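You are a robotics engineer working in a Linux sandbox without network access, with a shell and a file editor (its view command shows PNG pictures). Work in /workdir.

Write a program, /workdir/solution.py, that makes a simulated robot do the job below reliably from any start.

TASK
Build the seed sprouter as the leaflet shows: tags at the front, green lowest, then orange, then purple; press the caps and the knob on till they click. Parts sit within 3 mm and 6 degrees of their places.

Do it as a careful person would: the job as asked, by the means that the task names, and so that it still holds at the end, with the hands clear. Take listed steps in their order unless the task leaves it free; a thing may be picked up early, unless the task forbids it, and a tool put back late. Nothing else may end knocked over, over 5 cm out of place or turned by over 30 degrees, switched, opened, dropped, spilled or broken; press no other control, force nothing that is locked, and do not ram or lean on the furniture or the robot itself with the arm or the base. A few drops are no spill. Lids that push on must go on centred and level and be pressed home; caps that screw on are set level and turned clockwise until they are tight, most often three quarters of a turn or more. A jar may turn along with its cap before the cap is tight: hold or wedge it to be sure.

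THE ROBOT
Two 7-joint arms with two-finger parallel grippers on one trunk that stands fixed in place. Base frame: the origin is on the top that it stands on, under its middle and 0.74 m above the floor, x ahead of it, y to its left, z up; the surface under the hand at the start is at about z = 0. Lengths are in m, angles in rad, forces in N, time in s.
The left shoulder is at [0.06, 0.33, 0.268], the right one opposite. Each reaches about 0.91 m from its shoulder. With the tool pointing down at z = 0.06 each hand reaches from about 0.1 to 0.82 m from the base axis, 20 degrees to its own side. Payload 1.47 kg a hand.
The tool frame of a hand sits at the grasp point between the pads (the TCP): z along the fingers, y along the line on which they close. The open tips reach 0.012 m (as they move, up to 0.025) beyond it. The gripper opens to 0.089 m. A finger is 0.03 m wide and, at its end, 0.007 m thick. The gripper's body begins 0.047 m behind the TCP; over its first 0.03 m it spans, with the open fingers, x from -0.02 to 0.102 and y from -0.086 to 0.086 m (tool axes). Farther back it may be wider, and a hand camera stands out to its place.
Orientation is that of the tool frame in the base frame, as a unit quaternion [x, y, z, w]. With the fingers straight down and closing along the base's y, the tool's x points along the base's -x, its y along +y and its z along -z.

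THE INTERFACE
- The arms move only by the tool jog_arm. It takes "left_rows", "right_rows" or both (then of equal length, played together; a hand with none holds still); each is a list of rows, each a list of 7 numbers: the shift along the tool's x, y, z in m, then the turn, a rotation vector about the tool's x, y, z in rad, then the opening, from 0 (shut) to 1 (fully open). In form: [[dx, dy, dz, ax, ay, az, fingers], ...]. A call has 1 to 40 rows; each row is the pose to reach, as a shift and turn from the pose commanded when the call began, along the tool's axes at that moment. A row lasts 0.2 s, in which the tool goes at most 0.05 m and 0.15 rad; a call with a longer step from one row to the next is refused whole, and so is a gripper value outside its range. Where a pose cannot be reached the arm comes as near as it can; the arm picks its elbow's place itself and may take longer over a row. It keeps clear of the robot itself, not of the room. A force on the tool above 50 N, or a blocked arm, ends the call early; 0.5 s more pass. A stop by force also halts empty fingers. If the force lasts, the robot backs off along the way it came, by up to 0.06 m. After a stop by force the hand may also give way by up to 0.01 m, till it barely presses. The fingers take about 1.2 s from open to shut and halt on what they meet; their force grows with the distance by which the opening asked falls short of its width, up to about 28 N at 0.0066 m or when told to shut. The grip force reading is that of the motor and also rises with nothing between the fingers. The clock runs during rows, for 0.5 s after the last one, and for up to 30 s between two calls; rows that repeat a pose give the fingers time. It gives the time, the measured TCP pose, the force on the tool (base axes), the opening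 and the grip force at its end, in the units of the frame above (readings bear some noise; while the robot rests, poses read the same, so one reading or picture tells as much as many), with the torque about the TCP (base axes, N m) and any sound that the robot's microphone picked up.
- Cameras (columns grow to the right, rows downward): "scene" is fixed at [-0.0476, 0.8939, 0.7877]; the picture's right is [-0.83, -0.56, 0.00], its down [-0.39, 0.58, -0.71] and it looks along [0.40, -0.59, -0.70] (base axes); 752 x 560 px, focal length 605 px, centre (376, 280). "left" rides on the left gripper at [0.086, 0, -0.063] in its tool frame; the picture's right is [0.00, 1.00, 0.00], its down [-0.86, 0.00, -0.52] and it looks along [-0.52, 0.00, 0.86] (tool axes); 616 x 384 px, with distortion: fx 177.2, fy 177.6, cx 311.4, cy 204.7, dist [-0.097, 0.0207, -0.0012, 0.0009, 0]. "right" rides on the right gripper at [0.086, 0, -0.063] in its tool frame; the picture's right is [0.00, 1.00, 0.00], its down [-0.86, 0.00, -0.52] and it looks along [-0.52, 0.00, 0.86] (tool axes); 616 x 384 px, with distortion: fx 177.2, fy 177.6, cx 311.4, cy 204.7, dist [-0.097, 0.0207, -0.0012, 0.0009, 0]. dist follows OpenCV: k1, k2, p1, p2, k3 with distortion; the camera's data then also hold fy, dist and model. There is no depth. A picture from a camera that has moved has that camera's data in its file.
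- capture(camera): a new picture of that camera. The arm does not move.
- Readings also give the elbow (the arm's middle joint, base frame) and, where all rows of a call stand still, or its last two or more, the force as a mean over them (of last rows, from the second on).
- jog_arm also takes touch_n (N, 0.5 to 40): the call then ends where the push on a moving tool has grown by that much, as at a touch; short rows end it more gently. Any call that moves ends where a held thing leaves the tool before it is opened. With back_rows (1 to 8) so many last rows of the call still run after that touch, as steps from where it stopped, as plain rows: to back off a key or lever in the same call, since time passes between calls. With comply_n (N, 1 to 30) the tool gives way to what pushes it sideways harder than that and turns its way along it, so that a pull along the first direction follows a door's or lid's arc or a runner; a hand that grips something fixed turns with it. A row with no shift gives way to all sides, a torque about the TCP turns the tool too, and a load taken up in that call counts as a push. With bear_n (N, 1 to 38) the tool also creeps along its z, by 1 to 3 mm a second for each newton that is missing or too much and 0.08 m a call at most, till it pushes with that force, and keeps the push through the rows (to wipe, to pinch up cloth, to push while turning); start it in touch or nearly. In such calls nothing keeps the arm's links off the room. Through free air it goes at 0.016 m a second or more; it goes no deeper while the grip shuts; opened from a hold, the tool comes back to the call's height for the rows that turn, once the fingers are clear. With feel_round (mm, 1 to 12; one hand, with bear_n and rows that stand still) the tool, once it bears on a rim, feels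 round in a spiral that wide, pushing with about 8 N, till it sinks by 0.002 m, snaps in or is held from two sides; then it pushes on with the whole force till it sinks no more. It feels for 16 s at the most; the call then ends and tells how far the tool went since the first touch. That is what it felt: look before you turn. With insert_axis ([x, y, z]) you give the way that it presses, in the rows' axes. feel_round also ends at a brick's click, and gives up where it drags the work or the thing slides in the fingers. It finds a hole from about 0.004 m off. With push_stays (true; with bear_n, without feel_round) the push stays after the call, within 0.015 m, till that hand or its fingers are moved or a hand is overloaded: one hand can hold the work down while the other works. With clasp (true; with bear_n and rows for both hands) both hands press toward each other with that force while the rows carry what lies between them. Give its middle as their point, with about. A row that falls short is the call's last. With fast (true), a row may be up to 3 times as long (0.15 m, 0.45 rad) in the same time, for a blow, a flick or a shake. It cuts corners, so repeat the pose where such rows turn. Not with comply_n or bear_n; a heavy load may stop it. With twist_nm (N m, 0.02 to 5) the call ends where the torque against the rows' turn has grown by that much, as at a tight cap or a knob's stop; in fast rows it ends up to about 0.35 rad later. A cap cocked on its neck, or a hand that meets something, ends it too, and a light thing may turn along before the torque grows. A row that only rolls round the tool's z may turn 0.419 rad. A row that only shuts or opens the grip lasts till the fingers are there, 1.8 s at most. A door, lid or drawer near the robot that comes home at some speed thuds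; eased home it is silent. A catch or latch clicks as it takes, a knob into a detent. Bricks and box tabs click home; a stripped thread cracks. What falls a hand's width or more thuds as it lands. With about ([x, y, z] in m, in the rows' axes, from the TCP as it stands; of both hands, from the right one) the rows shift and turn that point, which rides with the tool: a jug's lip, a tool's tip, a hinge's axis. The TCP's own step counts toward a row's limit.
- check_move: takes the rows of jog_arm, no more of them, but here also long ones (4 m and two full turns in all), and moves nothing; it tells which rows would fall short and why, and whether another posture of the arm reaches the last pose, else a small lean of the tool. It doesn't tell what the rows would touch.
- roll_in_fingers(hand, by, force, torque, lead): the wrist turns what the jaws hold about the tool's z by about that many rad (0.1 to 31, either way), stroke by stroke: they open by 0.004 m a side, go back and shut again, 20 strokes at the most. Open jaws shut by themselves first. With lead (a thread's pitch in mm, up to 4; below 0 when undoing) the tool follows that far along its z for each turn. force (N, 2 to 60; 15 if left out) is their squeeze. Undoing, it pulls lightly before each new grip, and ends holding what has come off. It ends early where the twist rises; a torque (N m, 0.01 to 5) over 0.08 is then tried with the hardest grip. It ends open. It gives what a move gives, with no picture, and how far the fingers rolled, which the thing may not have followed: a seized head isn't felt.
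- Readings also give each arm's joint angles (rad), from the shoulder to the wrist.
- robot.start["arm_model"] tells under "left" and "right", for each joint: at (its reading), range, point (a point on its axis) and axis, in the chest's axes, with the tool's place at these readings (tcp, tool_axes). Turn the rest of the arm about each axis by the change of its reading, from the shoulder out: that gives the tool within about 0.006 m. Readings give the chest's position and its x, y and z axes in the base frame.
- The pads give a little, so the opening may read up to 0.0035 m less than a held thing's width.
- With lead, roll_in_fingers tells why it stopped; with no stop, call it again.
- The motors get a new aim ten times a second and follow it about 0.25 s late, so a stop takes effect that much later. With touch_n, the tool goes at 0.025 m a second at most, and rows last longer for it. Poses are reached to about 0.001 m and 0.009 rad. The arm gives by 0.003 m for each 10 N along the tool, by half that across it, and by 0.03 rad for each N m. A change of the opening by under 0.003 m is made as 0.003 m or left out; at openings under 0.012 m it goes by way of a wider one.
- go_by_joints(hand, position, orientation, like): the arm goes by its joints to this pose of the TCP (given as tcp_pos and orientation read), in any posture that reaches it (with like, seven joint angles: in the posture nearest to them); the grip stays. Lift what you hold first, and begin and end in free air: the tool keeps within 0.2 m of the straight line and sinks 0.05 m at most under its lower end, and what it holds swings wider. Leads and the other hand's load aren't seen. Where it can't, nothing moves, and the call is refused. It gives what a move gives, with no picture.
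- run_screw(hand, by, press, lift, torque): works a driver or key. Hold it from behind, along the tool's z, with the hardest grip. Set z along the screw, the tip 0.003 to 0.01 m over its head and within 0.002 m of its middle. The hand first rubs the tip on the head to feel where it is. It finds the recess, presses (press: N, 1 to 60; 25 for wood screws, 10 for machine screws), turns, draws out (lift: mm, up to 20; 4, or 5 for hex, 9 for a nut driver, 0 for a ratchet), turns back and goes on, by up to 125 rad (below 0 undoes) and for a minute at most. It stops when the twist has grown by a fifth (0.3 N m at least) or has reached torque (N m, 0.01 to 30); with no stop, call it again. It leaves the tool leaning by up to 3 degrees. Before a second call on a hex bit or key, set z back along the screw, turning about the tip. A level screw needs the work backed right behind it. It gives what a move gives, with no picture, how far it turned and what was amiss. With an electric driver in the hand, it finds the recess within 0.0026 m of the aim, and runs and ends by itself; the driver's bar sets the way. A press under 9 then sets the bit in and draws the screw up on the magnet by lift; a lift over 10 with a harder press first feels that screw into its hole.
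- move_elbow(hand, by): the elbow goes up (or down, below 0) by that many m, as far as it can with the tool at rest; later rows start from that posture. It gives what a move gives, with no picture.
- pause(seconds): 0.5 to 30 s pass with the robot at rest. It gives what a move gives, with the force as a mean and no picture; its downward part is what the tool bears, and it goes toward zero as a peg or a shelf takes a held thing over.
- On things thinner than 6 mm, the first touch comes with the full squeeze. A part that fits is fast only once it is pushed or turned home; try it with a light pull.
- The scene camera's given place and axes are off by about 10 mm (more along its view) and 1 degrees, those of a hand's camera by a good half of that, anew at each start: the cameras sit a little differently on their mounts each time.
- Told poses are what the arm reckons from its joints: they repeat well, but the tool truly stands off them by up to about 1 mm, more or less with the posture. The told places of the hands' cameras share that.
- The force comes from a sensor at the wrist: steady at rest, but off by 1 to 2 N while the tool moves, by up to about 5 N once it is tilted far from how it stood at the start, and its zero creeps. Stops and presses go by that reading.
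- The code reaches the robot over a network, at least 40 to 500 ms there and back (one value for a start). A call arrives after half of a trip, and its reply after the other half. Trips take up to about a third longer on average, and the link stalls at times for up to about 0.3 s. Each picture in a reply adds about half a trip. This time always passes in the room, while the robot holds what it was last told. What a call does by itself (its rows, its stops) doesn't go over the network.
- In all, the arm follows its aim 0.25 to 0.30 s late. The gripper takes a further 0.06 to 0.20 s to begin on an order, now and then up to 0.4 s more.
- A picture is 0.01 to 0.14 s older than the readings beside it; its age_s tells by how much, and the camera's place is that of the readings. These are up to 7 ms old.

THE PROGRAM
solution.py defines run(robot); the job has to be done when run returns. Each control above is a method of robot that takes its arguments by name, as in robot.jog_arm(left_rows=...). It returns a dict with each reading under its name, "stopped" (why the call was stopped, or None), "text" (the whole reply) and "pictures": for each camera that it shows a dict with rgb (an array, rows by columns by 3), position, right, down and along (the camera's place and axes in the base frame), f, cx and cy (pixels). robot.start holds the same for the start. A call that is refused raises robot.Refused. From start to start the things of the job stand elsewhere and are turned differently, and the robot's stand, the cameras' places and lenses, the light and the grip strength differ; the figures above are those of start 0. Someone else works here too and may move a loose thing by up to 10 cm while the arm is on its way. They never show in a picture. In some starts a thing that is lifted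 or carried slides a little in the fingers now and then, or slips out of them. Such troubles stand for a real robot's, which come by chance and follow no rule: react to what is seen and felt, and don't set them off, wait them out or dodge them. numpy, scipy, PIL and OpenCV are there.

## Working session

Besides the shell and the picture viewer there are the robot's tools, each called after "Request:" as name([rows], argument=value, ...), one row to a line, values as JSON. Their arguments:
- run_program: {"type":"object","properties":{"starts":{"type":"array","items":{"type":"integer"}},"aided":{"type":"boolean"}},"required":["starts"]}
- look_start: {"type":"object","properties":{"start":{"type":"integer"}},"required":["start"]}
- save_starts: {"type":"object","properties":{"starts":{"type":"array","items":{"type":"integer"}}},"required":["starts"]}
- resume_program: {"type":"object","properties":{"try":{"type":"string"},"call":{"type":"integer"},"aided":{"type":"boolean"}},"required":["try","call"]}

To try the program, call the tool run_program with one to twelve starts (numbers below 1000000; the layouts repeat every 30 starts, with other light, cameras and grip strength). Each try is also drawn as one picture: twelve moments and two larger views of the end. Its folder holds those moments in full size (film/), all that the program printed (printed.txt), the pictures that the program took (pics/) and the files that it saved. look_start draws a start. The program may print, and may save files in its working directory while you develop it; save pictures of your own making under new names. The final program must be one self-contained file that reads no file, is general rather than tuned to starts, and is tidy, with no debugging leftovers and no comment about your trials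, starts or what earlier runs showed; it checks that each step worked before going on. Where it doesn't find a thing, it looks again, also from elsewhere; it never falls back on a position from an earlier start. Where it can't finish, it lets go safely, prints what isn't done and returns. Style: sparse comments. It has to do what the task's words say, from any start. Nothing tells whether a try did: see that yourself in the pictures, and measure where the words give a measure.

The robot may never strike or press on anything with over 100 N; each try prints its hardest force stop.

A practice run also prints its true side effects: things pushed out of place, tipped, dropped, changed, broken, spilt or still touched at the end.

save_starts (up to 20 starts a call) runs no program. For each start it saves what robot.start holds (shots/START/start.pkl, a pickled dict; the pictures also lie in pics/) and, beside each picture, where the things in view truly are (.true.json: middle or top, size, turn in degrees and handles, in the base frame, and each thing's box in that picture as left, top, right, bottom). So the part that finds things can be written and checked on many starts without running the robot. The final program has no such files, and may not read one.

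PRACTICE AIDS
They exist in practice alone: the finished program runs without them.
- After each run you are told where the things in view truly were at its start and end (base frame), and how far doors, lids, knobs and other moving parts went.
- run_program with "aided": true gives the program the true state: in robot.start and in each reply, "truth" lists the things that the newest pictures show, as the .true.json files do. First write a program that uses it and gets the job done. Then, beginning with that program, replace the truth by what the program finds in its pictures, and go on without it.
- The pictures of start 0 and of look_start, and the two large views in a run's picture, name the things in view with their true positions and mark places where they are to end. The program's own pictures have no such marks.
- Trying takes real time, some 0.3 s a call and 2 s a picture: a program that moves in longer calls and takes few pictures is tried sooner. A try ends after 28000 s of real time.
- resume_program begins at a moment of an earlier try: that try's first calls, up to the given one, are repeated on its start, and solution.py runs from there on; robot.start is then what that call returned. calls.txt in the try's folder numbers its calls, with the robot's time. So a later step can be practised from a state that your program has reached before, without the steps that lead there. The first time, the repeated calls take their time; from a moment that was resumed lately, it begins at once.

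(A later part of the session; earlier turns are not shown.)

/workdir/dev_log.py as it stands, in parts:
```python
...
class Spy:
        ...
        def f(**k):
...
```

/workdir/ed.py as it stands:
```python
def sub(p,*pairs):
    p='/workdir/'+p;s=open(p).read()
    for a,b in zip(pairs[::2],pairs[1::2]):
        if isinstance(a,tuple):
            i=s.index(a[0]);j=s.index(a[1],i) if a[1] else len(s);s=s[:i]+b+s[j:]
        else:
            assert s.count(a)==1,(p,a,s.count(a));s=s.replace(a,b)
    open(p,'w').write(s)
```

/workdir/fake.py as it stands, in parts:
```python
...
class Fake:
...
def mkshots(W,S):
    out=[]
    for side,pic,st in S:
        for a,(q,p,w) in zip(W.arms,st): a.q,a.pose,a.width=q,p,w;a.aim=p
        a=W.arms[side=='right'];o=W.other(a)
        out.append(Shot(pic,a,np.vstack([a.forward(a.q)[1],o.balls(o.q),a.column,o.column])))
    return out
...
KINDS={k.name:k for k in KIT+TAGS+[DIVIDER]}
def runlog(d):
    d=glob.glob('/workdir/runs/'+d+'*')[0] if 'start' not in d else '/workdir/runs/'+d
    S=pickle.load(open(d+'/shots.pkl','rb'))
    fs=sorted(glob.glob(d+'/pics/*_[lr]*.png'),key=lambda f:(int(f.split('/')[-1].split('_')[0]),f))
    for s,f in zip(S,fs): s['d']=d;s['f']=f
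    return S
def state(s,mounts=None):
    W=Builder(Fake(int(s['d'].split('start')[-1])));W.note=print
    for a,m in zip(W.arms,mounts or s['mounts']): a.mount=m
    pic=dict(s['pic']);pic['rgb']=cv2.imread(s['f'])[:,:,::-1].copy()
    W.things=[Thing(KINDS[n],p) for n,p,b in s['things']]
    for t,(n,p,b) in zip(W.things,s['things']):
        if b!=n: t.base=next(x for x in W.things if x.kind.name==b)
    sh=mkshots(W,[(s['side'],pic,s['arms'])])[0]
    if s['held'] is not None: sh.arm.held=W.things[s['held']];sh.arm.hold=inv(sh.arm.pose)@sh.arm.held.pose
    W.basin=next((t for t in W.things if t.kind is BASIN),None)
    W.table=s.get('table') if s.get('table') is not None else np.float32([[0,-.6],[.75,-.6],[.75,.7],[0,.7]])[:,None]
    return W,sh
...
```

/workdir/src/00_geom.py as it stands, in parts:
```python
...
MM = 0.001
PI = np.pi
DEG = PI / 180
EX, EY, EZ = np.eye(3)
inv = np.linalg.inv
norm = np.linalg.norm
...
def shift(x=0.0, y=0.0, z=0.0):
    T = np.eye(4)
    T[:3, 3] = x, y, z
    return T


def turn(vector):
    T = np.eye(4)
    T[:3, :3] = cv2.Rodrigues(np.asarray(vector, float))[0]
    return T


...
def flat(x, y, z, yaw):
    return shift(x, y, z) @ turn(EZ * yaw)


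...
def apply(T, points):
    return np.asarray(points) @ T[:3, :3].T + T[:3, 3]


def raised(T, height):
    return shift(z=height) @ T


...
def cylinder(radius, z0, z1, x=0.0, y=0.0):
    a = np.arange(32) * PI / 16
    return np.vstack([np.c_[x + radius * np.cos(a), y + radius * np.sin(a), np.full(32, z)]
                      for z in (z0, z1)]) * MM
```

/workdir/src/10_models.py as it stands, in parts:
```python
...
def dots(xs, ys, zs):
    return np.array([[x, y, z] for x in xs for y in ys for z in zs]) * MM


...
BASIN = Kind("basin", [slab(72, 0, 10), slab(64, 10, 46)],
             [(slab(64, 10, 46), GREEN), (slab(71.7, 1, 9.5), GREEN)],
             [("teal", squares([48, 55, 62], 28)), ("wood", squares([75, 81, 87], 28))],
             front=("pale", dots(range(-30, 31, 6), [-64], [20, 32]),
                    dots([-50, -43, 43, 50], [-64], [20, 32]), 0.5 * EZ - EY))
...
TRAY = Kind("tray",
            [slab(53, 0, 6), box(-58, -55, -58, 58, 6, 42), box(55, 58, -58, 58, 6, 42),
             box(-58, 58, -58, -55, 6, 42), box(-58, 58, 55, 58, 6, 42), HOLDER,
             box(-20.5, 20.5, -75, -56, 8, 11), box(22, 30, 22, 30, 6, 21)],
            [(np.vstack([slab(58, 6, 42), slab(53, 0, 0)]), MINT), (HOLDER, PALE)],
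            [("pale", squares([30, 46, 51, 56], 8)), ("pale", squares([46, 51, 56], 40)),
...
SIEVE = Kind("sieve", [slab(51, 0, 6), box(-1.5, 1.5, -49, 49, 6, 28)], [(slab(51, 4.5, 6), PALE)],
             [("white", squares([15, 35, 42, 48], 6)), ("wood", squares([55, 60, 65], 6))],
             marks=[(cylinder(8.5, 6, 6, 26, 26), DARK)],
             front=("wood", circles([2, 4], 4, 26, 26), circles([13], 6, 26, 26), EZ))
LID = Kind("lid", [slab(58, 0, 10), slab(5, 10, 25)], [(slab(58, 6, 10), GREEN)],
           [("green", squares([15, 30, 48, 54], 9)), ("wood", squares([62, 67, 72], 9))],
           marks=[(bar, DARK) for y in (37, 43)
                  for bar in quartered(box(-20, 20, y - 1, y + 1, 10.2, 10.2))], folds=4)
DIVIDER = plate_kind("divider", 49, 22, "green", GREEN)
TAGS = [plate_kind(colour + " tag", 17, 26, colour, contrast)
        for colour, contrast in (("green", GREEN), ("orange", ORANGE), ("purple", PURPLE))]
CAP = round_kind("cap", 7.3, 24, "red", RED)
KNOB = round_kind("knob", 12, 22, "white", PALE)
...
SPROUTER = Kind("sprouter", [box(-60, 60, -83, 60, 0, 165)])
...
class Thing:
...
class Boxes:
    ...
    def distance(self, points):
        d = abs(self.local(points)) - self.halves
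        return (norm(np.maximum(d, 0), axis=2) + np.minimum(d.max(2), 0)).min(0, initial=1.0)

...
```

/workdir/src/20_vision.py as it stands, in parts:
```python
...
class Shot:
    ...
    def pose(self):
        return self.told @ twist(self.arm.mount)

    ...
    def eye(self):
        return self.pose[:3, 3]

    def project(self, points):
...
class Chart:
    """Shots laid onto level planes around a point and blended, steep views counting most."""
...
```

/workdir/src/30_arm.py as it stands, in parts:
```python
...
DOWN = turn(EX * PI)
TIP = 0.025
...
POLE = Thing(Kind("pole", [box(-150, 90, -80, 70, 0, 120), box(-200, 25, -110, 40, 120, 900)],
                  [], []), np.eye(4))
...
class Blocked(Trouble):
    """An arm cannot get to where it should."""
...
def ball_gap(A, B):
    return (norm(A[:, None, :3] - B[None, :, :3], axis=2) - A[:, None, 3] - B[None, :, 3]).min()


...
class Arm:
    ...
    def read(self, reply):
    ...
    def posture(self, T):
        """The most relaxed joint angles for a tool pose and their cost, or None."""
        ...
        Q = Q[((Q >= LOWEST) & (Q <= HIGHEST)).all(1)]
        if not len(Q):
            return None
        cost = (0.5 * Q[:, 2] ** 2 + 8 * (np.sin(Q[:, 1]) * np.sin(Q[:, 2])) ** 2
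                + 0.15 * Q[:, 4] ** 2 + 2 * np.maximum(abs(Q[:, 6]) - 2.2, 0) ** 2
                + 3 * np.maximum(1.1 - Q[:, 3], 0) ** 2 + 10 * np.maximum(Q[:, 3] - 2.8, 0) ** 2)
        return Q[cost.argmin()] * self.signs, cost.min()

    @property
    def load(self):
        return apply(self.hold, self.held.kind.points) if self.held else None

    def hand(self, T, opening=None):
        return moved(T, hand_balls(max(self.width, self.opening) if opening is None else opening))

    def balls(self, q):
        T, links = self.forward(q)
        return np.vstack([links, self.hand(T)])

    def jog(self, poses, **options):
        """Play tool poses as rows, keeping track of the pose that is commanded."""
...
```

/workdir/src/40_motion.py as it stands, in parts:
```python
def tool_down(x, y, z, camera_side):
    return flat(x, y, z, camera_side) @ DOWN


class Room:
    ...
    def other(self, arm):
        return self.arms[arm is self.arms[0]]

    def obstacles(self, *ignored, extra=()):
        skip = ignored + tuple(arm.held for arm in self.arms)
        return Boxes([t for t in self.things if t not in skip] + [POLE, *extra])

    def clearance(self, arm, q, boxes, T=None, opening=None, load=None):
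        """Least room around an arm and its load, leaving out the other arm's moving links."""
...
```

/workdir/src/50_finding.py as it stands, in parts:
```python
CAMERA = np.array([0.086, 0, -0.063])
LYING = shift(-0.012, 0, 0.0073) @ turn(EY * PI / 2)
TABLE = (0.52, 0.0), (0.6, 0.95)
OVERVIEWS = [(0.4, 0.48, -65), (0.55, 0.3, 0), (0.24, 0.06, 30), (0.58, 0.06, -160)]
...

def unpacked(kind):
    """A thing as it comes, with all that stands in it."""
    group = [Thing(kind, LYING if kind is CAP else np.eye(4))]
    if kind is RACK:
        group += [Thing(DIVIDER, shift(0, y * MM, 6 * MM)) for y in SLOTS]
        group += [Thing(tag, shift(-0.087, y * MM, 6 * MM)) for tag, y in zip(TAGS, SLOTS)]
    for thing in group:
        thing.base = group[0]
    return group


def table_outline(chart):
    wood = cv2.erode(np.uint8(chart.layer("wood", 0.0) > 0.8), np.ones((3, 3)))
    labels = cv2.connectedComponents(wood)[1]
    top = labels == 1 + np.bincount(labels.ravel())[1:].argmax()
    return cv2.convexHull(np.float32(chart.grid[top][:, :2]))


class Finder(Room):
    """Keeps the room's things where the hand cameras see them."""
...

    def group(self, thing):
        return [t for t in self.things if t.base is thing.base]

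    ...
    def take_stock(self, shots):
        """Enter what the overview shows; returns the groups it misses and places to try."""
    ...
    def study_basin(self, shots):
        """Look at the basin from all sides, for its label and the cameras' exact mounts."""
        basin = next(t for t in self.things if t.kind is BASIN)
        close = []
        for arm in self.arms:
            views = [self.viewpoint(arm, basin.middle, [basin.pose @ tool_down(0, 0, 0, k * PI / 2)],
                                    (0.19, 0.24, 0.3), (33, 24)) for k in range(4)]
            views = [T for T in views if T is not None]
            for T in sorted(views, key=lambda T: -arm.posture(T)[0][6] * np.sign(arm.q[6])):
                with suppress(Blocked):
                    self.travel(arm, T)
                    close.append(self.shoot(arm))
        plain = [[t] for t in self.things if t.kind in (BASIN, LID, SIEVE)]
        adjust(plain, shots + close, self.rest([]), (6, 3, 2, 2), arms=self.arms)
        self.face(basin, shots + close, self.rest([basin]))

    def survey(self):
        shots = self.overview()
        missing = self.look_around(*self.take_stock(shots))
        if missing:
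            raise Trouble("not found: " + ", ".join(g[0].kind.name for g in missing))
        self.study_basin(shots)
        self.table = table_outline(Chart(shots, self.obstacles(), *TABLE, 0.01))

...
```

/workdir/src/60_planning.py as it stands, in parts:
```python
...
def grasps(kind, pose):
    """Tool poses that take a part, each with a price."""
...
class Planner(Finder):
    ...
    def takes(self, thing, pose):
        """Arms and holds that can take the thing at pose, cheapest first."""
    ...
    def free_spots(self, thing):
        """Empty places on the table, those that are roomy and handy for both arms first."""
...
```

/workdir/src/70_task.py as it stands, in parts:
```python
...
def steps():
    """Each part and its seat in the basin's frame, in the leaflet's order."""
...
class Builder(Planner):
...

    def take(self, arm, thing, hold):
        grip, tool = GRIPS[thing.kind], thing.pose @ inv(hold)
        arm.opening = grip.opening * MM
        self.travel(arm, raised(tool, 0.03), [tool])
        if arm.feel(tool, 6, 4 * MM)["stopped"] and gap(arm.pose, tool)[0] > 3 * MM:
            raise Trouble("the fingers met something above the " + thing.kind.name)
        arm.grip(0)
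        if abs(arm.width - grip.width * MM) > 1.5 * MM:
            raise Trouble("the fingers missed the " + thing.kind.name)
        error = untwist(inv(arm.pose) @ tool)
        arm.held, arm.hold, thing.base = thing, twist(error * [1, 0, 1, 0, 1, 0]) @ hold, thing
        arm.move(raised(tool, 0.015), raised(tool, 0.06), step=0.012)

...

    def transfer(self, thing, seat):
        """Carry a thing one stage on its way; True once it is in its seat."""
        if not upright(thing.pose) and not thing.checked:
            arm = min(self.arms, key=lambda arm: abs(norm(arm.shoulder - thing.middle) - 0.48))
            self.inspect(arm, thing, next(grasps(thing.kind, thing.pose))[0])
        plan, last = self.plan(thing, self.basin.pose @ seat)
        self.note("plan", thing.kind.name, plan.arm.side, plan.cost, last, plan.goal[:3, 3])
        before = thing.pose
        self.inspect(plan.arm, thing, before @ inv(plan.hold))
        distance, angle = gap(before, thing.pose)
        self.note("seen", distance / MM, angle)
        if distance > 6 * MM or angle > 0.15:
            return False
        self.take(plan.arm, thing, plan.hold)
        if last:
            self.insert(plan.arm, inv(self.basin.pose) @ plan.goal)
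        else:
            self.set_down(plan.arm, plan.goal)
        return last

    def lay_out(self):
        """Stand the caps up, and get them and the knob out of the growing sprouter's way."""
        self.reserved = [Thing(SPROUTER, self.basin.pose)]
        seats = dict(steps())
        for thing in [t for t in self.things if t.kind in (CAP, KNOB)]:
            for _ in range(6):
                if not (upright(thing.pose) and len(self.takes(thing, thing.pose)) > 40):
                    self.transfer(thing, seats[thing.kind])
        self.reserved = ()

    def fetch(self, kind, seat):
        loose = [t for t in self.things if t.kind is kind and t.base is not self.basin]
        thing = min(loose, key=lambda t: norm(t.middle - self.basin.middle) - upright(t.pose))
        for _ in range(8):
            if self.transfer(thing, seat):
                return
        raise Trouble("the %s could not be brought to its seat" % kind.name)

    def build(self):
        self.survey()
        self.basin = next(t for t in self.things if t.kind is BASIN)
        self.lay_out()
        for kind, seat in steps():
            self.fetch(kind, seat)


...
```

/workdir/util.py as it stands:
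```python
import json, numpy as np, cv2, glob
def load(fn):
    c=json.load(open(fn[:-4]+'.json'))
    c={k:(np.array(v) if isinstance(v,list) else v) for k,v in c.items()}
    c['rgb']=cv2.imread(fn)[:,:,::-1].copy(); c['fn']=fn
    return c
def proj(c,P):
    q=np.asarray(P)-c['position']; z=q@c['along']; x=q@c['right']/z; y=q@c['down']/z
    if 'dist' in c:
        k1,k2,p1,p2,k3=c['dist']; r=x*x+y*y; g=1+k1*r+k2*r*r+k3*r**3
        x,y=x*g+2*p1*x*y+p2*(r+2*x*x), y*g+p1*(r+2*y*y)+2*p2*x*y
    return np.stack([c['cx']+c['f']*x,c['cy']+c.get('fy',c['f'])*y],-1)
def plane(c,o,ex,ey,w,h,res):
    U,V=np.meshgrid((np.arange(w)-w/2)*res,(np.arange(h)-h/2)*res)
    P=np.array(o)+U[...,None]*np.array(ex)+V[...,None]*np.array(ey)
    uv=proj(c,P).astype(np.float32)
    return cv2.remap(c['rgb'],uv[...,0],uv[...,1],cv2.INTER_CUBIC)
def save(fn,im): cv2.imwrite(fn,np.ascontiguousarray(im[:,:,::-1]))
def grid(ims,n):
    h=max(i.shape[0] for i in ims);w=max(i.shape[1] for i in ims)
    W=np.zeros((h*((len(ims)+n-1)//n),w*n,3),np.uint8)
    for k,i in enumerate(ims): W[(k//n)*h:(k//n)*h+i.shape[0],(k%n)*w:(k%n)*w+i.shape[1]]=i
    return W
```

Request:
run_program(starts=[1], aided=true)

```text
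start 1: the program ran to its end; ended at 154 s after 58 calls; force stops 0; side effects: none; picture: runs/011_start1/film.png
truly, at the start (base frame, m): sprouter basin middle [0.393, 0.078, 0.023], turned -90.0 degrees; sprouting tray middle [0.296, 0.258, 0.021], turned 173.0 degrees; seed sieve middle [0.342, -0.078, 0.014], turned -107.0 degrees; sieve divider middle [0.359, -0.372, 0.017], turned -56.0 degrees; mung tag middle [0.378, -0.256, 0.019], turned -56.0 degrees; sprouting tray middle [0.475, 0.246, 0.021], turned -100.0 degrees; seed sieve middle [0.585, -0.251, 0.014], turned 115.0 degrees; sieve divider middle [0.393, -0.35, 0.017], turned -56.0 degrees; lentil tag middle [0.311, -0.3, 0.019], turned -56.0 degrees; seed sieve middle [0.499, -0.085, 0.014], turned -87.0 degrees; sieve divider middle [0.426, -0.328, 0.017], turned -56.0 degrees; radish tag middle [0.344, -0.278, 0.019], turned -56.0 degrees; sprouting tray middle [0.203, 0.432, 0.021], turned -94.0 degrees; sprouter lid middle [0.656, 0.403, 0.013], turned 121.0 degrees; siphon cap middle [0.121, -0.104, 0.008], turned -148.0 degrees; siphon cap middle [0.271, 0.044, 0.008], turned 102.0 degrees
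truly, at the end (base frame, m): sprouter basin middle [0.393, 0.078, 0.023], turned -90.0 degrees; sprouting tray middle [0.296, 0.258, 0.021], turned 173.0 degrees; seed sieve middle [0.342, -0.078, 0.014], turned -107.0 degrees; sieve divider middle [0.359, -0.372, 0.017], turned -56.0 degrees; mung tag middle [0.378, -0.256, 0.019], turned -56.0 degrees; sprouting tray middle [0.475, 0.246, 0.021], turned -100.0 degrees; seed sieve middle [0.585, -0.251, 0.014], turned 115.0 degrees; sieve divider middle [0.393, -0.35, 0.017], turned -56.0 degrees; lentil tag middle [0.311, -0.3, 0.019], turned -56.0 degrees; seed sieve middle [0.499, -0.085, 0.014], turned -87.0 degrees; sieve divider middle [0.426, -0.328, 0.017], turned -56.0 degrees; radish tag middle [0.344, -0.278, 0.019], turned -56.0 degrees; sprouting tray middle [0.203, 0.432, 0.021], turned -94.0 degrees; sprouter lid middle [0.656, 0.403, 0.013], turned 121.0 degrees; siphon cap middle [0.121, -0.104, 0.008], turned -148.0 degrees; siphon cap middle [0.271, 0.044, 0.008], turned 102.0 degrees
CRASH ow(self,r,*a)
                            ~^^^^^^^^^^^^^
  File "solution.py", line 1080, in plan
    raise Blocked("no way to take the " + thing.kind.name)
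<run_path>.Blocked: no way to take the cap
```

```bash
cd /workdir; grep -v "go_by\|plan (0\|touch_n': 6.*[0-9] $" runs/011_start1/log.txt | sed 's/jog_arm //;s/(0.0s)//;s/stopped in row//;s/(right hand)//;s/(left hand)//' | cut -c1-330
```

```text
#24 t47 take_stock [] [array([ 0.92, -5.66, 10.36, -9.48, -5.  ,  0.84]), array([-5.91,  0.96, -5.46,  5.96,  5.91,  0.88])] (29.0s)
#43 t116 face basin 0.847 
#43 t116 study_basin [array([ 0.72, -5.06,  9.78, -9.01, -5.56,  1.67]), array([-5.64,  1.4 , -6.79,  5.85,  5.  ,  1.22])] (2.8s)
#43 t116 plan (1.3s)
#43 t116 plan knob right 0.519 False [ 0.2  -0.03  0.  ]
#45 t122 rate knob 0.937 [258.79  97.18  11.  ] 
#45 t122 seen 0.752 0.002
#52 t135 hold 0.545 [ 1.2   0.05 -1.45 -0.02 -6.6   0.01]
#54 t140     right {'touch_n': 2} pos [200.  -24.8  32.7] F [0.2, 0.3, 0.3] w 0.024  11 : TOUCH
#58 t154 rate cap 0.753 [271.19  43.64   7.3 ] 
#58 t154 mouth [ 28.08 218.19]
#58 t154 Traceback (most recent call last):
  File "solution.py", line 1280, in run
    try: _run(Spy(robot))
         ~~~~^^^^^^^^^^^^
  File "solution.py", line 1232, in run
    Builder(robot).build()
    ~~~~~~~~~~~~~~~~~~~~^^
  File "solution.py", line 1226, in build
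    self.lay_out()
    ~~~~~~~~~~~~^^
  File "solution.py", line 1212, in lay_out
    self.transfer(thing, seats[thing.kind])
    ~~~~~~~~~~~~~^^^^^^^^^^^^^^^^^^^^^^^^^^
  File "solution.py", line 1190, in transfer
    plan, last = self.plan(thing, self.basin.pose @ seat)
                 ~~~~~~~~~^^^^^^^^^^^^^^^^^^^^^^^^^^^^^^^
  File "solution.py", line 1268, in g
    t=time.process_time();r=f(self,*a,**k);s=show(self,r,*a)
                            ~^^^^^^^^^^^^^
  File "solution.py", line 1080, in plan
    raise Blocked("no way to take the " + thing.kind.name)
<run_path>.Blocked: no way to take the cap

#58 t154 end
```

```bash
cd /workdir && cat > mklay.py <<'E'
from fake import *
import os
L=pickle.load(open('layouts.pkl','rb')) if os.path.exists('layouts.pkl') else {}
for s in (0,29,15,19,4,9):
    if s in L: continue
    W=Finder(Fake(s));shots=mkshots(W,pickle.load(open(glob.glob(f'runs/00[89]_start{s}/survey.pkl')[0],'rb')))
    W.take_stock(shots);L[s]=([(t.kind.name,t.pose,t.base.kind.name) for t in W.things],table_outline(Chart(shots,W.obstacles(),*TABLE,.01)))
for d in sorted(glob.glob('runs/*/shots.pkl')):
    s=int(d.split('start')[1].split('/')[0])%30
    S=[x for x in pickle.load(open(d,'rb')) if x.get('table') is not None]
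    if S and s not in L: L[s]=(S[0]['things'],S[0]['table'])
pickle.dump(L,open('layouts.pkl','wb'));print(sorted(L))
E
python3 mklay.py; cat > t.py <<'E'
from fake import *
W,sh=state(runlog('011')[-1]);W.reserved=[Thing(SPROUTER,W.basin.pose)]
for cap in [t for t in W.things if t.kind is CAP]:
  print(cap.middle,[(round(c,2),a.side) for c,a,h in W.takes(cap,cap.pose)])
  for T,p in grasps(CAP,cap.pose):
    h=W.arms[0].hand(T,.028);print((W.obstacles(cap,extra=W.reserved).distance(h[:,:3])-h[:,3]).min(),(W.obstacles(cap).distance(h[:,:3])-h[:,3]).min())
print(np.array(W.free_spots(cap))[:,:2].T, W.table[:,0].T)
E
python3 t.py
```

```text
[0, 1, 4, 9, 15, 19, 29]
[0.2713 0.0433 0.0073] []
-0.013281710312465986 0.007671018915899969
-0.02724779165227141 0.013830528771830778
-0.02724779165227141 0.01383052877183083
[0.5046 0.0394 0.0073] []
-0.0372626627962609 -0.0372626627962609
-0.040957623552314526 0.024456170739691755
-0.00019409613984981353 -0.00019409613984981353
[ 0.1212 -0.1041  0.0073] [(np.float64(1.52), 'left'), (np.float64(1.83), 'right')]
0.0059483445619758005 0.0059483445619758005
-0.01357867442275139 -0.01357867442275139
-0.013578674422751421 -0.013578674422751421
[[ 0.2    0.2    0.375  0.45   0.275  0.375  0.225  0.45   0.55   0.25   0.35   0.3    0.275  0.525]
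 [ 0.1   -0.1    0.4    0.4   -0.175  0.475  0.025  0.475 -0.425 -0.05   0.55  -0.475  0.1    0.5  ]] [[ 0.8   0.79  0.78  0.11  0.07 -0.03 -0.03  0.09  0.79  0.8 ]
 [ 0.54  0.67  0.68  0.68  0.67  0.63 -0.58 -0.59 -0.58 -0.57]]
```

```bash
cd /workdir && cat > t.py <<'E'
from fake import *
ims=[]
for s in (0,29,15,19,4,9):
    W=Finder(Fake(s));shots=mkshots(W,pickle.load(open(glob.glob(f'runs/00[89]_start{s}/survey.pkl')[0],'rb')))
    n=0
    for sh in sorted(shots,key=lambda s:norm(s.eye)):
        u=sh.project(np.array([.03,0,.08]))
        if 60<u[0]<560 and 60<u[1]<300 and n<2:
            n+=1;im=cv2.resize(sh.image.astype(np.uint8),None,fx=3,fy=3,interpolation=cv2.INTER_CUBIC)
            for P,c in((POLE.kind.points,(255,0,255)),(cylinder(40,0,0,30,0),(0,255,0))):
                for v in sh.project(P if len(P)<100 else P[(P[:,0]>.089)|(abs(P[:,0]-.025)<1e-4)]): cv2.circle(im,tuple(np.int32(v*3+1).tolist()),1,c,-1)
            ims.append(cv2.getRectSubPix(im,(400,400),tuple(u*3)))
save('v/a.png',grid(ims,4))
E
python3 t.py
```

```text
(no output)
```

View /workdir/v/a.png

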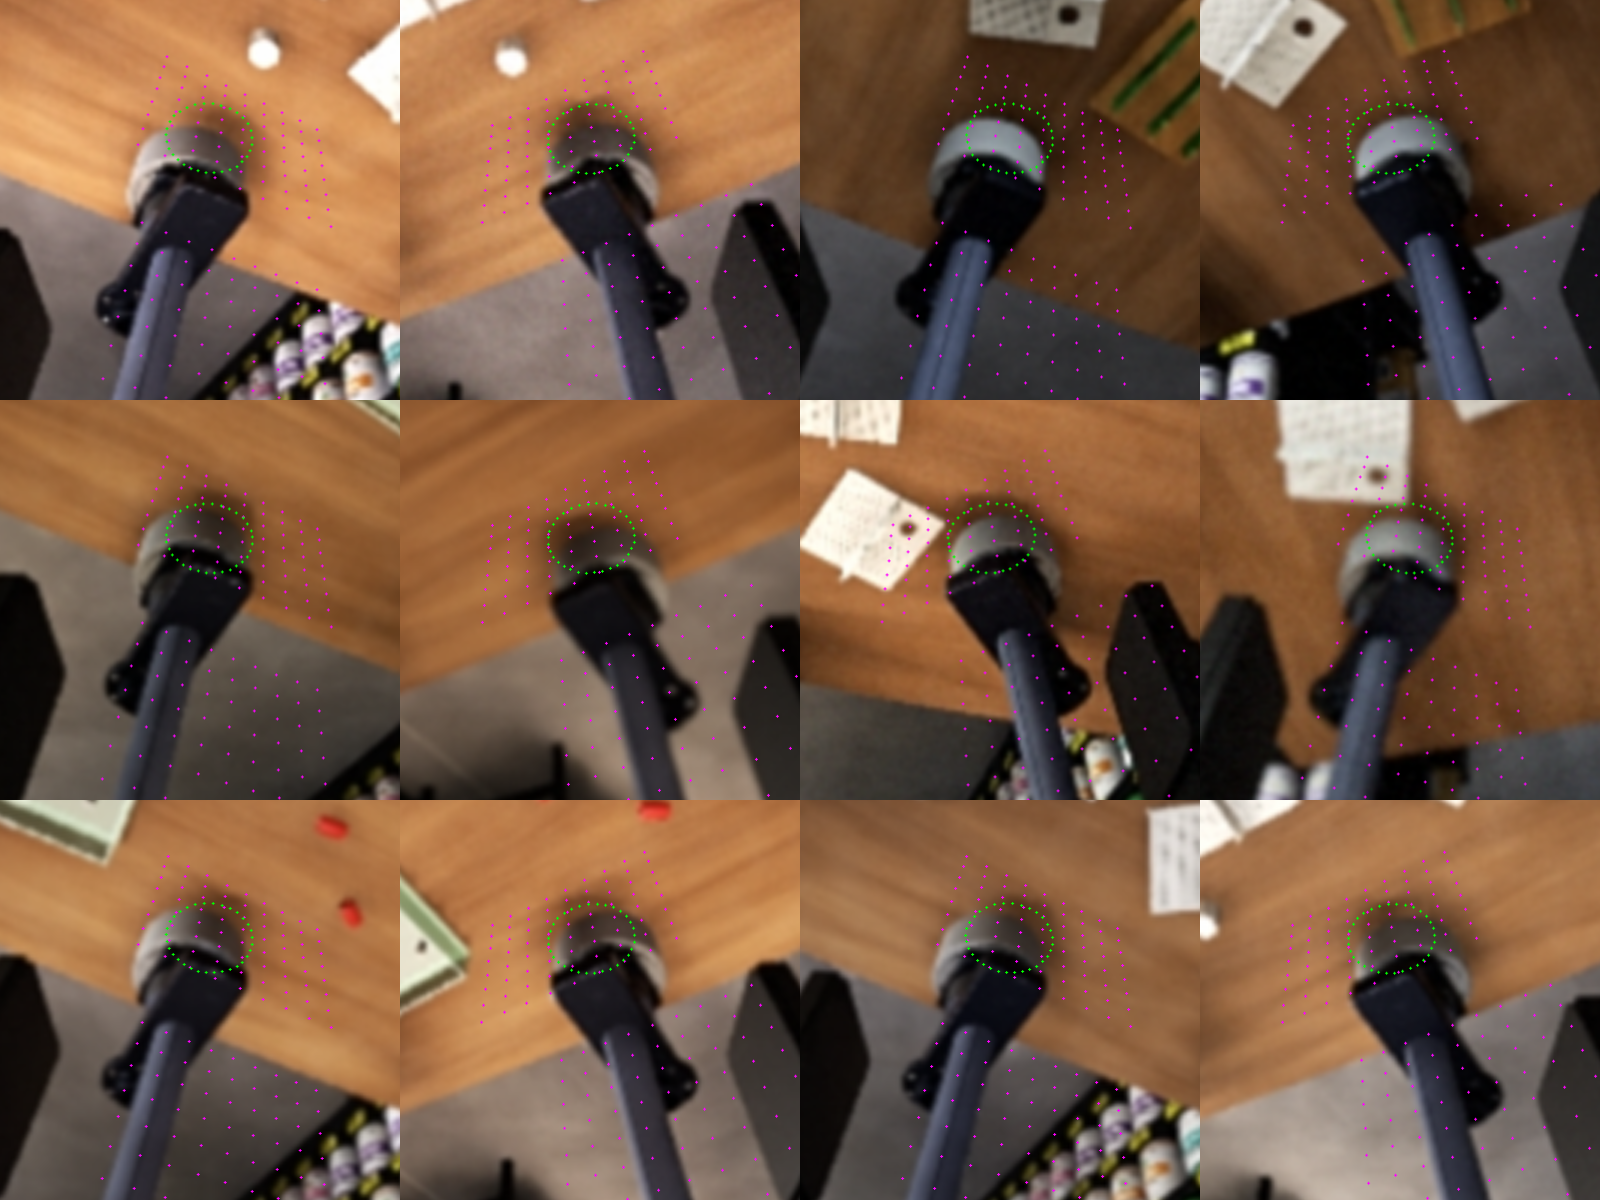

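```bash
cd /workdir && cat > t.py <<'E'
from fake import *
from scipy.optimize import least_squares
W=Finder(Fake(0));shots=sorted(mkshots(W,pickle.load(open('runs/008_start0/survey.pkl','rb'))),key=lambda s:norm(s.eye))[:2]
o=[s.project(np.array([.03,0,.08])) for s in shots]
for a,b in (((185,172),(145,193)),((248,192),(208,172)),((172,252),(222,252)),((133,398),(260,398)),((195,125),(198,125))):
    r=least_squares(lambda P:np.r_[shots[0].project(P)-o[0]-(np.array(a)-200)/3,shots[1].project(P)-o[1]-(np.array(b)-200)/3],[0,0,.1]);print(r.x,r.cost)
save('v/a.png',grid([s.image.astype(np.uint8) for s in shots]+[cv2.imread('runs/011_start1/pics/000_scene.png')[:384,136:,::-1]],3))
E
python3 t.py
```

```text
[-0.6028 -0.0997 -0.5558] 26.696673196255112
[-0.0363 -0.0294 -0.0363] 31.44062759642914
[0.0935 0.0204 0.1704] 252.1094972715981
[-0.0666  0.0207  0.0733] 4472.895966278732
[-0.0498 -0.0323 -0.0487] 404.8972645786906
```

View /workdir/v/a.png

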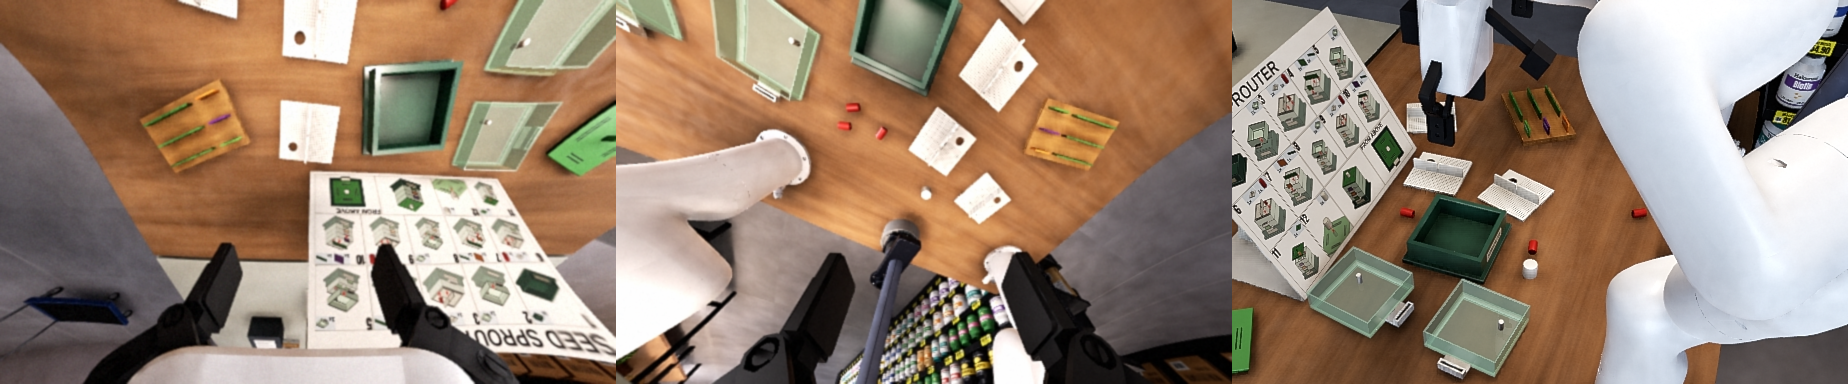

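```bash
cd /workdir && sed -i 's/key=lambda s:norm(s.eye))\[:2\]/key=lambda s:norm(s.eye))[1:3]/;/^save/d' t.py && python3 t.py
cat > src/60_planning.py <<'E'


Grip = namedtuple("Grip", "width slack depth spots")
Plan = namedtuple("Plan", "cost arm hold width goal")
NO_PLAN = Plan(np.inf, None, None, None, None)
ALL_ROUND = [(0, 0, yaw) for yaw in range(0, 180, 30)]
GRIPS = {TRAY: Grip(3, 19, 18, [(0, 56.5, 0), (56.5, 0, 90), (-56.5, 0, 90)]),
         SIEVE: Grip(3, 19, 16, [(0, 0, 90)]),
         DIVIDER: Grip(3, 13, 11, [(-20, 0, 0), (20, 0, 0)]),
         LID: Grip(10, 18, 12.5, ALL_ROUND),
         KNOB: Grip(24, 14, 14, ALL_ROUND),
         CAP: Grip(14.6, 11, 12, ALL_ROUND),
         **{tag: Grip(3, 13, 11, [(0, 0, 0)]) for tag in TAGS}}
TILTS = np.radians([0, 20, -20, 35, -35])
RELEASE = 7 * MM


def upright(pose):
    return pose[2, 2] > 0.9


def pinch(frame, tilt):
    """Tool pose with the fingertips at a frame's origin; a tilted finger uses its lower corner."""
    return frame @ DOWN @ turn(EY * tilt) @ shift(6.6 * MM * np.sign(tilt), 0, -TIP)


def grasps(kind, pose):
    """Tool poses that take a part, each with the width between the fingers and a price."""
    grip = GRIPS[kind]
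    if upright(pose):
        for tilt, (x, y, yaw), side in product(TILTS, grip.spots, (0, PI)):
            z = kind.height - (grip.depth - 7.3 * abs(np.sin(tilt))) * MM
            yield pinch(pose @ flat(x * MM, y * MM, z, yaw * DEG + side), tilt), grip.width * MM, 4 * abs(tilt)
        return
    mouth = np.arctan2(-pose[1, 2], -pose[0, 2])
    yield pinch(flat(*apply(pose, 15 * MM * EZ), mouth), 58 * DEG), grip.width * MM, 0
    x, y, z = apply(pose, EZ * kind.height / 2)
    for tilt, quarter in product(TILTS, range(4)):
        frame = flat(x, y, z - (4.8 - 6 * abs(np.sin(tilt))) * MM, mouth + quarter * PI / 2)
        yield pinch(frame, tilt), (grip.width * MM, kind.height)[quarter % 2], 2 * abs(tilt) + quarter % 2


def alike(kind, pose):
    folds = min(kind.folds, 12)
    return [pose @ turn(EZ * 2 * PI * k / folds) for k in range(folds)]


class Planner(Finder):
    """Chooses the arm, the grasp and, where one grasp will not do, a place to set a part down."""

    def effort(self, arm, T, opening, boxes):
        """The price of working at a tool pose and of rising from it."""
        if T[2, 2] > -0.45:
            return np.inf
        cost = 0
        for rise in (0, 0.03, 0.07):
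            found = arm.posture(raised(T, rise))
            if not found or self.clearance(arm, found[0], boxes, raised(T, rise), opening) < 0.3 * MM:
                return np.inf
            cost = max(cost, found[1])
        return cost

    def takes(self, thing, pose, extra=(), enough=np.inf):
        """Ways to take the thing at pose, cheapest first."""
        boxes = self.obstacles(thing)
        apart = self.obstacles(*self.group(thing), extra=extra)
        found = []
        for (T, width, price), arm in product(grasps(thing.kind, pose), self.arms):
            opening = width + GRIPS[thing.kind].slack * MM
            hand = arm.hand(T, opening)
            room = (apart.distance(hand[:, :3]) - hand[:, 3]).min()
            if room > 4 * MM and len(found) < enough:
                cost = price + 50 * max(0.02 - room, 0) + self.effort(arm, T, opening, boxes)
                if cost < np.inf:
                    found.append(Plan(cost, arm, inv(T) @ pose, width, None))
        return sorted(found, key=lambda plan: plan.cost)

    def direct(self, thing, takes, goals):
        boxes, best = self.obstacles(thing), NO_PLAN
        for take, goal in product(takes, goals):
            if take.cost < best.cost - 0.1:
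                cost = take.cost + self.effort(take.arm, goal @ inv(take.hold), take.width + RELEASE, boxes)
                if cost < best.cost:
                    best = take._replace(cost=cost, goal=goal)
        return best

    def free_spots(self, thing):
        """Empty places on the table, those that are roomy and handy for both arms first."""
        spots = dots(range(200, 701, 25), range(-600, 601, 25), [0])
        edge = np.array([cv2.pointPolygonTest(self.table, (x, y), True) for x, y, _ in spots])
        reach = np.array([norm((spots - arm.shoulder)[:, :2], axis=1) for arm in self.arms])
        room = np.min([self.obstacles(thing).distance(spots), edge - 0.06, reach.min(0) - 0.2], 0)
        room -= thing.kind.radius
        merit = np.minimum(room, 0.08) - 0.1 * reach.max(0) - 0.2 * np.maximum(reach.min(0) - 0.5, 0)
        chosen = []
        for k in np.argsort(-merit):
            if room[k] > 0.015 and all(norm(spots[k] - spot) > 0.07 for spot in chosen):
                chosen.append(spots[k])
        return chosen[:16]

    def detour(self, thing, takes, attitude, goals):
        """A plan to set the thing down in that attitude, where it can be taken on to goals.

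        Without goals, it is to be stood up on the same spot afterwards.
        """
        best, grown = NO_PLAN, [Thing(SPROUTER, self.basin.pose)]
        for rank, spot in enumerate(self.free_spots(thing)):
            poses = [flat(*spot, k * PI / 6) @ attitude for k in range(12)]
            round_part = thing.kind.folds > 4 and upright(attitude)
            for stops in [poses] if round_part else [[pose] for pose in poses]:
                first = self.direct(thing, takes[:8], stops)
                if first.cost < best.cost:
                    second = self.direct(thing, self.takes(thing, first.goal, grown, 12),
                                         goals or alike(thing.kind, shift(*spot)))
                    if first.cost + second.cost < best.cost:
                        best = first._replace(cost=first.cost + second.cost)
            if takes and best.cost < takes[0].cost + 0.8 + 0.2 * rank:
                break
        return best

    def plan(self, thing, seat, aside=False):
        """The next transfer of a thing toward its seat, and whether it ends there."""
        takes, goals = self.takes(thing, thing.pose), alike(thing.kind, seat)
        if upright(thing.pose):
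            plan = NO_PLAN if aside else self.direct(thing, takes, goals)
            if plan.cost < np.inf:
                return plan, True
            plan = self.detour(thing, takes, np.eye(4), goals)
        else:
            plan = self.detour(thing, [t for t in takes if t.hold[2, 2] < -0.8], np.eye(4), goals)
            if plan.cost > 3:
                turned = self.detour(thing, takes, lying(thing.kind), None)
                plan = turned if turned.cost < plan.cost - 1.5 else plan
        if plan.cost == np.inf:
            raise Blocked("no way to take the " + thing.kind.name)
        return plan, False
E
python3 - <<'E'
from ed import sub
sub('src/50_finding.py','LYING = shift(-0.012, 0, 0.0073) @ turn(EY * PI / 2)\n','','def unpacked','''def lying(kind):
    return shift(-kind.height / 2, 0, kind.halves[0, 0]) @ turn(EY * PI / 2)


def unpacked''','LYING if','lying(kind) if',
'        basin = next(t for t in self.things if t.kind is BASIN)\n        close = []','        basin, close = self.basin, []','    def group(','''    @property
    def basin(self):
        return next(t for t in self.things if t.kind is BASIN)

    def group(''')
sub('src/70_task.py','''    def take(self, arm, thing, hold):
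        grip, tool = GRIPS[thing.kind], thing.pose @ inv(hold)
        arm.opening = grip.opening * MM''','''    def take(self, thing, plan):
        arm, hold, tool = plan.arm, plan.hold, thing.pose @ inv(plan.hold)
        arm.opening = plan.width + GRIPS[thing.kind].slack * MM''','grip.width * MM) >','plan.width) >','self.take(plan.arm, thing, plan.hold)','self.take(thing, plan)',
'def transfer(self, thing, seat):','def transfer(self, thing, seat, aside=False):','self.basin.pose @ seat)\n        self.note','self.basin.pose @ seat, aside)\n        self.note',
('        self.reserved = [Thing','    def fetch'),'''        grown, seats = [Thing(SPROUTER, self.basin.pose)], dict(steps())
        for thing in [t for t in self.things if t.kind in (CAP, KNOB)]:
            for _ in range(6):
                if upright(thing.pose) and any(t.cost < 1.3 for t in self.takes(thing, thing.pose, grown, 12)):
                    break
                self.transfer(thing, seats[thing.kind], aside=True)

''','        self.basin = next(t for t in self.things if t.kind is BASIN)\n','')
sub('fake.py','    W.basin=next((t for t in W.things if t.kind is BASIN),None)\n','')
E
cat > kin.py <<'E'
from fake import *
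import traceback
L=pickle.load(open('layouts.pkl','rb'))
def jog(self,poses,**o):
    T=poses[-1];f=self.posture(T)
    if f is None: raise Blocked('unreachable row %s'%T[:3,3])
    self.q=f[0];self.pose=self.aim=T;self.width=self.opening or W.lastwidth;W.rows+=len(poses)+3
    if self.held: self.held.pose=T@self.hold
    return {'stopped':None,'text':'click'}
Arm.jog=jog
class K(Builder):
    rows=0
    def note(s,*a):
        if a[0]=='plan': s.out.append('%s%s:%s%.1f%s'%(a[1][:3],'' if a[4] else '*',a[2][0],a[3],'(%.0fs)'%(time.time()-s.t) if time.time()-s.t>4 else ''))
    def plan(s,*a): s.t=time.time();p=Builder.plan(s,*a);s.lastwidth=p[0].width;return p
    def shoot(s,*a): return None
    def rate(s,*a): return 1
    def face(s,*a): return 1
    def check_hold(s,*a): pass
    def confirm(s,*a): pass
    def vacant(s,*a): return True
    def press(s,*a): return True
    def find_mouth(s,c,sh):
        if not c.checked and rng.random()<.5: c.pose=c.pose@shift(z=CAP.height)@turn(EX*PI)
        c.checked=True
    def survey(s): pass
    def drive(s,arm,way,goal):
        o=s.other(arm);g=min(ball_gap(arm.balls(q),o.balls(o.q)) for q in way)
        if g<.02: s.out.append('[ARMS %.3f]'%g)
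        s.rows+=len(way);arm.jog([goal])
for s in [int(a) for a in sys.argv[1:]] or sorted(L):
    rng=np.random.default_rng(s);W=K(Fake(s));W.out=[];th,W.table=L[s%30]
    W.things=[Thing(KINDS[n],p) for n,p,b in th]
    for t,(n,p,b) in zip(W.things,th):
        if b!=n: t.base=next(x for x in W.things if x.kind.name==b)
    try:
        for a in W.arms: a.jog([tool_down(.44,.33*a.outward,.34,0)])
        W.build()
    except Trouble as e: W.out.append('FAIL %s @%s'%(e,[f.name for f in traceback.extract_tb(e.__traceback__)][2:]))
    print(s,'%.0fs'%(W.rows*.2),*W.out,flush=True)
E
sed -i 's/POLE = Thing(Kind("pole".*/POLE = Thing(Kind("pole", [box(-150, 58, -55, 55, 0, 110), box(-150, 30, -30, 30, 110, 900)]), np.eye(4))/;/^                  \[\], \[\]), np.eye(4))/d' src/30_arm.py; time python3 kin.py
```

```text
[0.0685 0.0278 0.0969] 1.920213695044182
[ 0.0678 -0.0228  0.0956] 0.41410225996050476
[-0.01    0.0024  0.1034] 0.12779755617756267
[-0.0372  0.0029  0.21  ] 0.0874637258560212
[-0.0091  0.0031 -0.0702] 0.2937735890034275
0 231s cap*:r1.0 cap*:r0.3 cap*:l1.6 cap*:r0.4 cap*:r0.4 tra:l0.0 sie:r0.0 cap:r0.0 FAIL no view of the basin @['fetch', 'transfer', 'insert', 'locate']
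1 40s cap*:l1.1(4s) cap*:l0.8 FAIL no clear way for the left arm @['lay_out', 'transfer', 'set_down', 'travel', 'route']
4 107s kno*:r0.0 cap*:l1.2 cap*:r0.4 cap*:l0.3 FAIL no clear way for the left arm @['lay_out', 'transfer', 'set_down', 'travel', 'route']
9 62s cap*:l4.0 cap*:r1.0 FAIL no clear way for the right arm @['lay_out', 'transfer', 'inspect', 'locate', 'travel', 'route']
15 235s cap*:l0.8 cap*:r0.5 cap*:l0.6 cap*:r0.5 cap*:r0.9 cap*:r0.5 tra:r0.0 sie:r0.2 cap:l0.1 FAIL no view of the basin @['fetch', 'transfer', 'insert', 'locate']
19 236s cap*:l1.2(6s) cap*:l0.3 cap*:r2.4(6s) cap*:l1.0 cap*:l1.5(4s) cap*:l0.9 tra:l0.0 sie:r0.0 cap:r0.0 FAIL no view of the basin @['fetch', 'transfer', 'insert', 'locate']
29 207s cap*:l1.5 cap*:l0.8 cap*:r0.8 cap*:r0.8 cap*:r1.1 tra:r0.0 sie:r0.0 cap:r0.0 FAIL no view of the basin @['fetch', 'transfer', 'insert', 'locate']
real	1m7.163s
user	1m7.132s
sys	0m0.137s
```

```bash
cd /workdir && sed -i 's/POLE = Thing(Kind("pole".*/POLE = Thing(Kind("pole", [box(-150, 72, -52, 52, 0, 105), box(-150, 20, -30, 30, 105, 900)]), np.eye(4))/' src/30_arm.py && sed -i 's/    except Trouble as e: W.out.append(\(.*\))$/    except Trouble as e:\n        W.out.append(\1)\n        tb=e.__traceback__\n        while tb.tb_next: tb=tb.tb_next\n        V=tb.tb_frame.f_locals/' kin.py && cat > t.py <<'E'
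import sys
for n in '1490':
    sys.argv=['',n];exec(open('kin.py').read())
    a=V['arm']
    if 'rooms' in V:
        print(a.q,V['end'],V['rooms'],V['ends']);print(np.array(V['stops']))
        print(np.array([W.clearance(a,q,V['boxes'],load=a.load) for q in V['way']]).round(3))
    else: print(V['turns'],V['thing'].pose,a.hold)
E
python3 t.py
```

```text
1 40s cap*:l1.1(4s) cap*:l0.8 FAIL no clear way for the left arm @['lay_out', 'transfer', 'set_down', 'travel', 'route']
[-0.9587  0.3328  0.2208  2.2743  0.634   1.3768 -2.7   ] (array([ 1.3626,  0.2328,  0.0456,  2.2109, -0.3831,  1.1771, -0.45  ]), np.float64(0.0239345541419557)) [np.float64(0.06000000000000005), np.float64(0.020737385991862048)] [[ 0.375   0.4207  0.0861]
 [ 0.1906 -0.0163  0.0827]]
[[-0.9587  0.3328  0.2208  2.2743  0.634   1.3768 -2.7   ]
 [-0.6286  0.1217 -0.1212  1.6791  0.778   2.0309 -2.225 ]
 [ 1.4588  0.0918 -0.0227  1.5162 -0.3572  1.9685 -0.725 ]
 [ 1.3626  0.2328  0.0456  2.2109 -0.3831  1.1771 -0.45  ]]
[0.082 0.105 0.129 0.154 0.177 0.2   0.224 0.25  0.268 0.264 0.257 0.254 0.251 0.23  0.217 0.214 0.217 0.223 0.223 0.214 0.205 0.195 0.186 0.176 0.158 0.131 0.103 0.075
 0.047 0.014 0.016 0.016 0.015 0.015 0.015 0.016 0.017 0.018 0.019 0.021]
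4 193s kno*:r0.0 cap*:l1.2 cap*:r1.9 cap*:r2.1 tra:r0.0 sie:r0.0 cap:l0.0 FAIL no view of the basin @['fetch', 'transfer', 'insert', 'locate']
[array([[-0.522 , -0.853 ,  0.    ,  0.3724],
       [-0.853 ,  0.522 , -0.    , -0.045 ],
       [-0.    , -0.    , -1.    ,  0.083 ],
       [ 0.    ,  0.    ,  0.    ,  1.    ]])] [[-0.0255  0.9997 -0.      0.3471]
 [-0.9997 -0.0255  0.     -0.0183]
 [ 0.      0.      1.      0.    ]
 [ 0.      0.      0.      1.    ]] [[ 0.866 -0.5    0.     0.   ]
 [-0.5   -0.866  0.     0.   ]
 [-0.    -0.    -1.     0.037]
 [ 0.     0.     0.     1.   ]]
9 9s cap*:r2.3 FAIL no clear way for the right arm @['lay_out', 'transfer', 'inspect', 'locate', 'travel', 'route']
[ 1.3017  0.7027 -0.0031  1.2816  0.0022  1.1573  0.8   ] (array([ 1.4865,  0.2795, -0.1071,  2.1018,  0.0427,  0.7623,  2.425 ]), np.float64(0.11421233474241461)) [np.float64(0.04295353595863029), np.float64(0.020147173724938086)] [[0.2344 0.2963 0.1443]
 [0.1534 0.1605 0.0943]]
[[ 1.3017  0.7027 -0.0031  1.2816  0.0022  1.1573  0.8   ]
 [ 1.2936 -0.2502  0.005   1.8665  0.0012  1.5252  0.8   ]
 [ 1.2272 -0.2527  0.131   1.8664  0.0327  1.5259  2.425 ]
 [ 1.4865  0.2795 -0.1071  2.1018  0.0427  0.7623  2.425 ]]
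[0.039 0.034 0.03  0.032 0.038 0.049 0.05  0.054 0.053 0.049 0.051 0.057 0.055 0.053 0.051 0.049 0.047 0.045 0.043 0.041 0.039 0.037 0.035 0.032 0.03  0.028 0.031 0.029
 0.029 0.031 0.033 0.035 0.033 0.028 0.025 0.022 0.02 ]
0 231s cap*:r1.0 cap*:r0.3 cap*:l1.6 cap*:r0.4 cap*:r0.4 tra:l0.0 sie:r0.0 cap:r0.0 FAIL no view of the basin @['fetch', 'transfer', 'insert', 'locate']
[array([[-0.9933, -0.1153,  0.    ,  0.3595],
       [-0.1153,  0.9933, -0.    ,  0.1563],
       [-0.    , -0.    , -1.    ,  0.083 ],
       [ 0.    ,  0.    ,  0.    ,  1.    ]])] [[-0.9933  0.1153 -0.      0.3824]
 [-0.1153 -0.9933  0.      0.1851]
 [-0.      0.      1.     -0.    ]
 [ 0.      0.      0.      1.    ]] [[ 1.    -0.     0.     0.   ]
 [ 0.    -1.     0.     0.   ]
 [ 0.    -0.    -1.     0.037]
 [ 0.     0.     0.     1.   ]]
```

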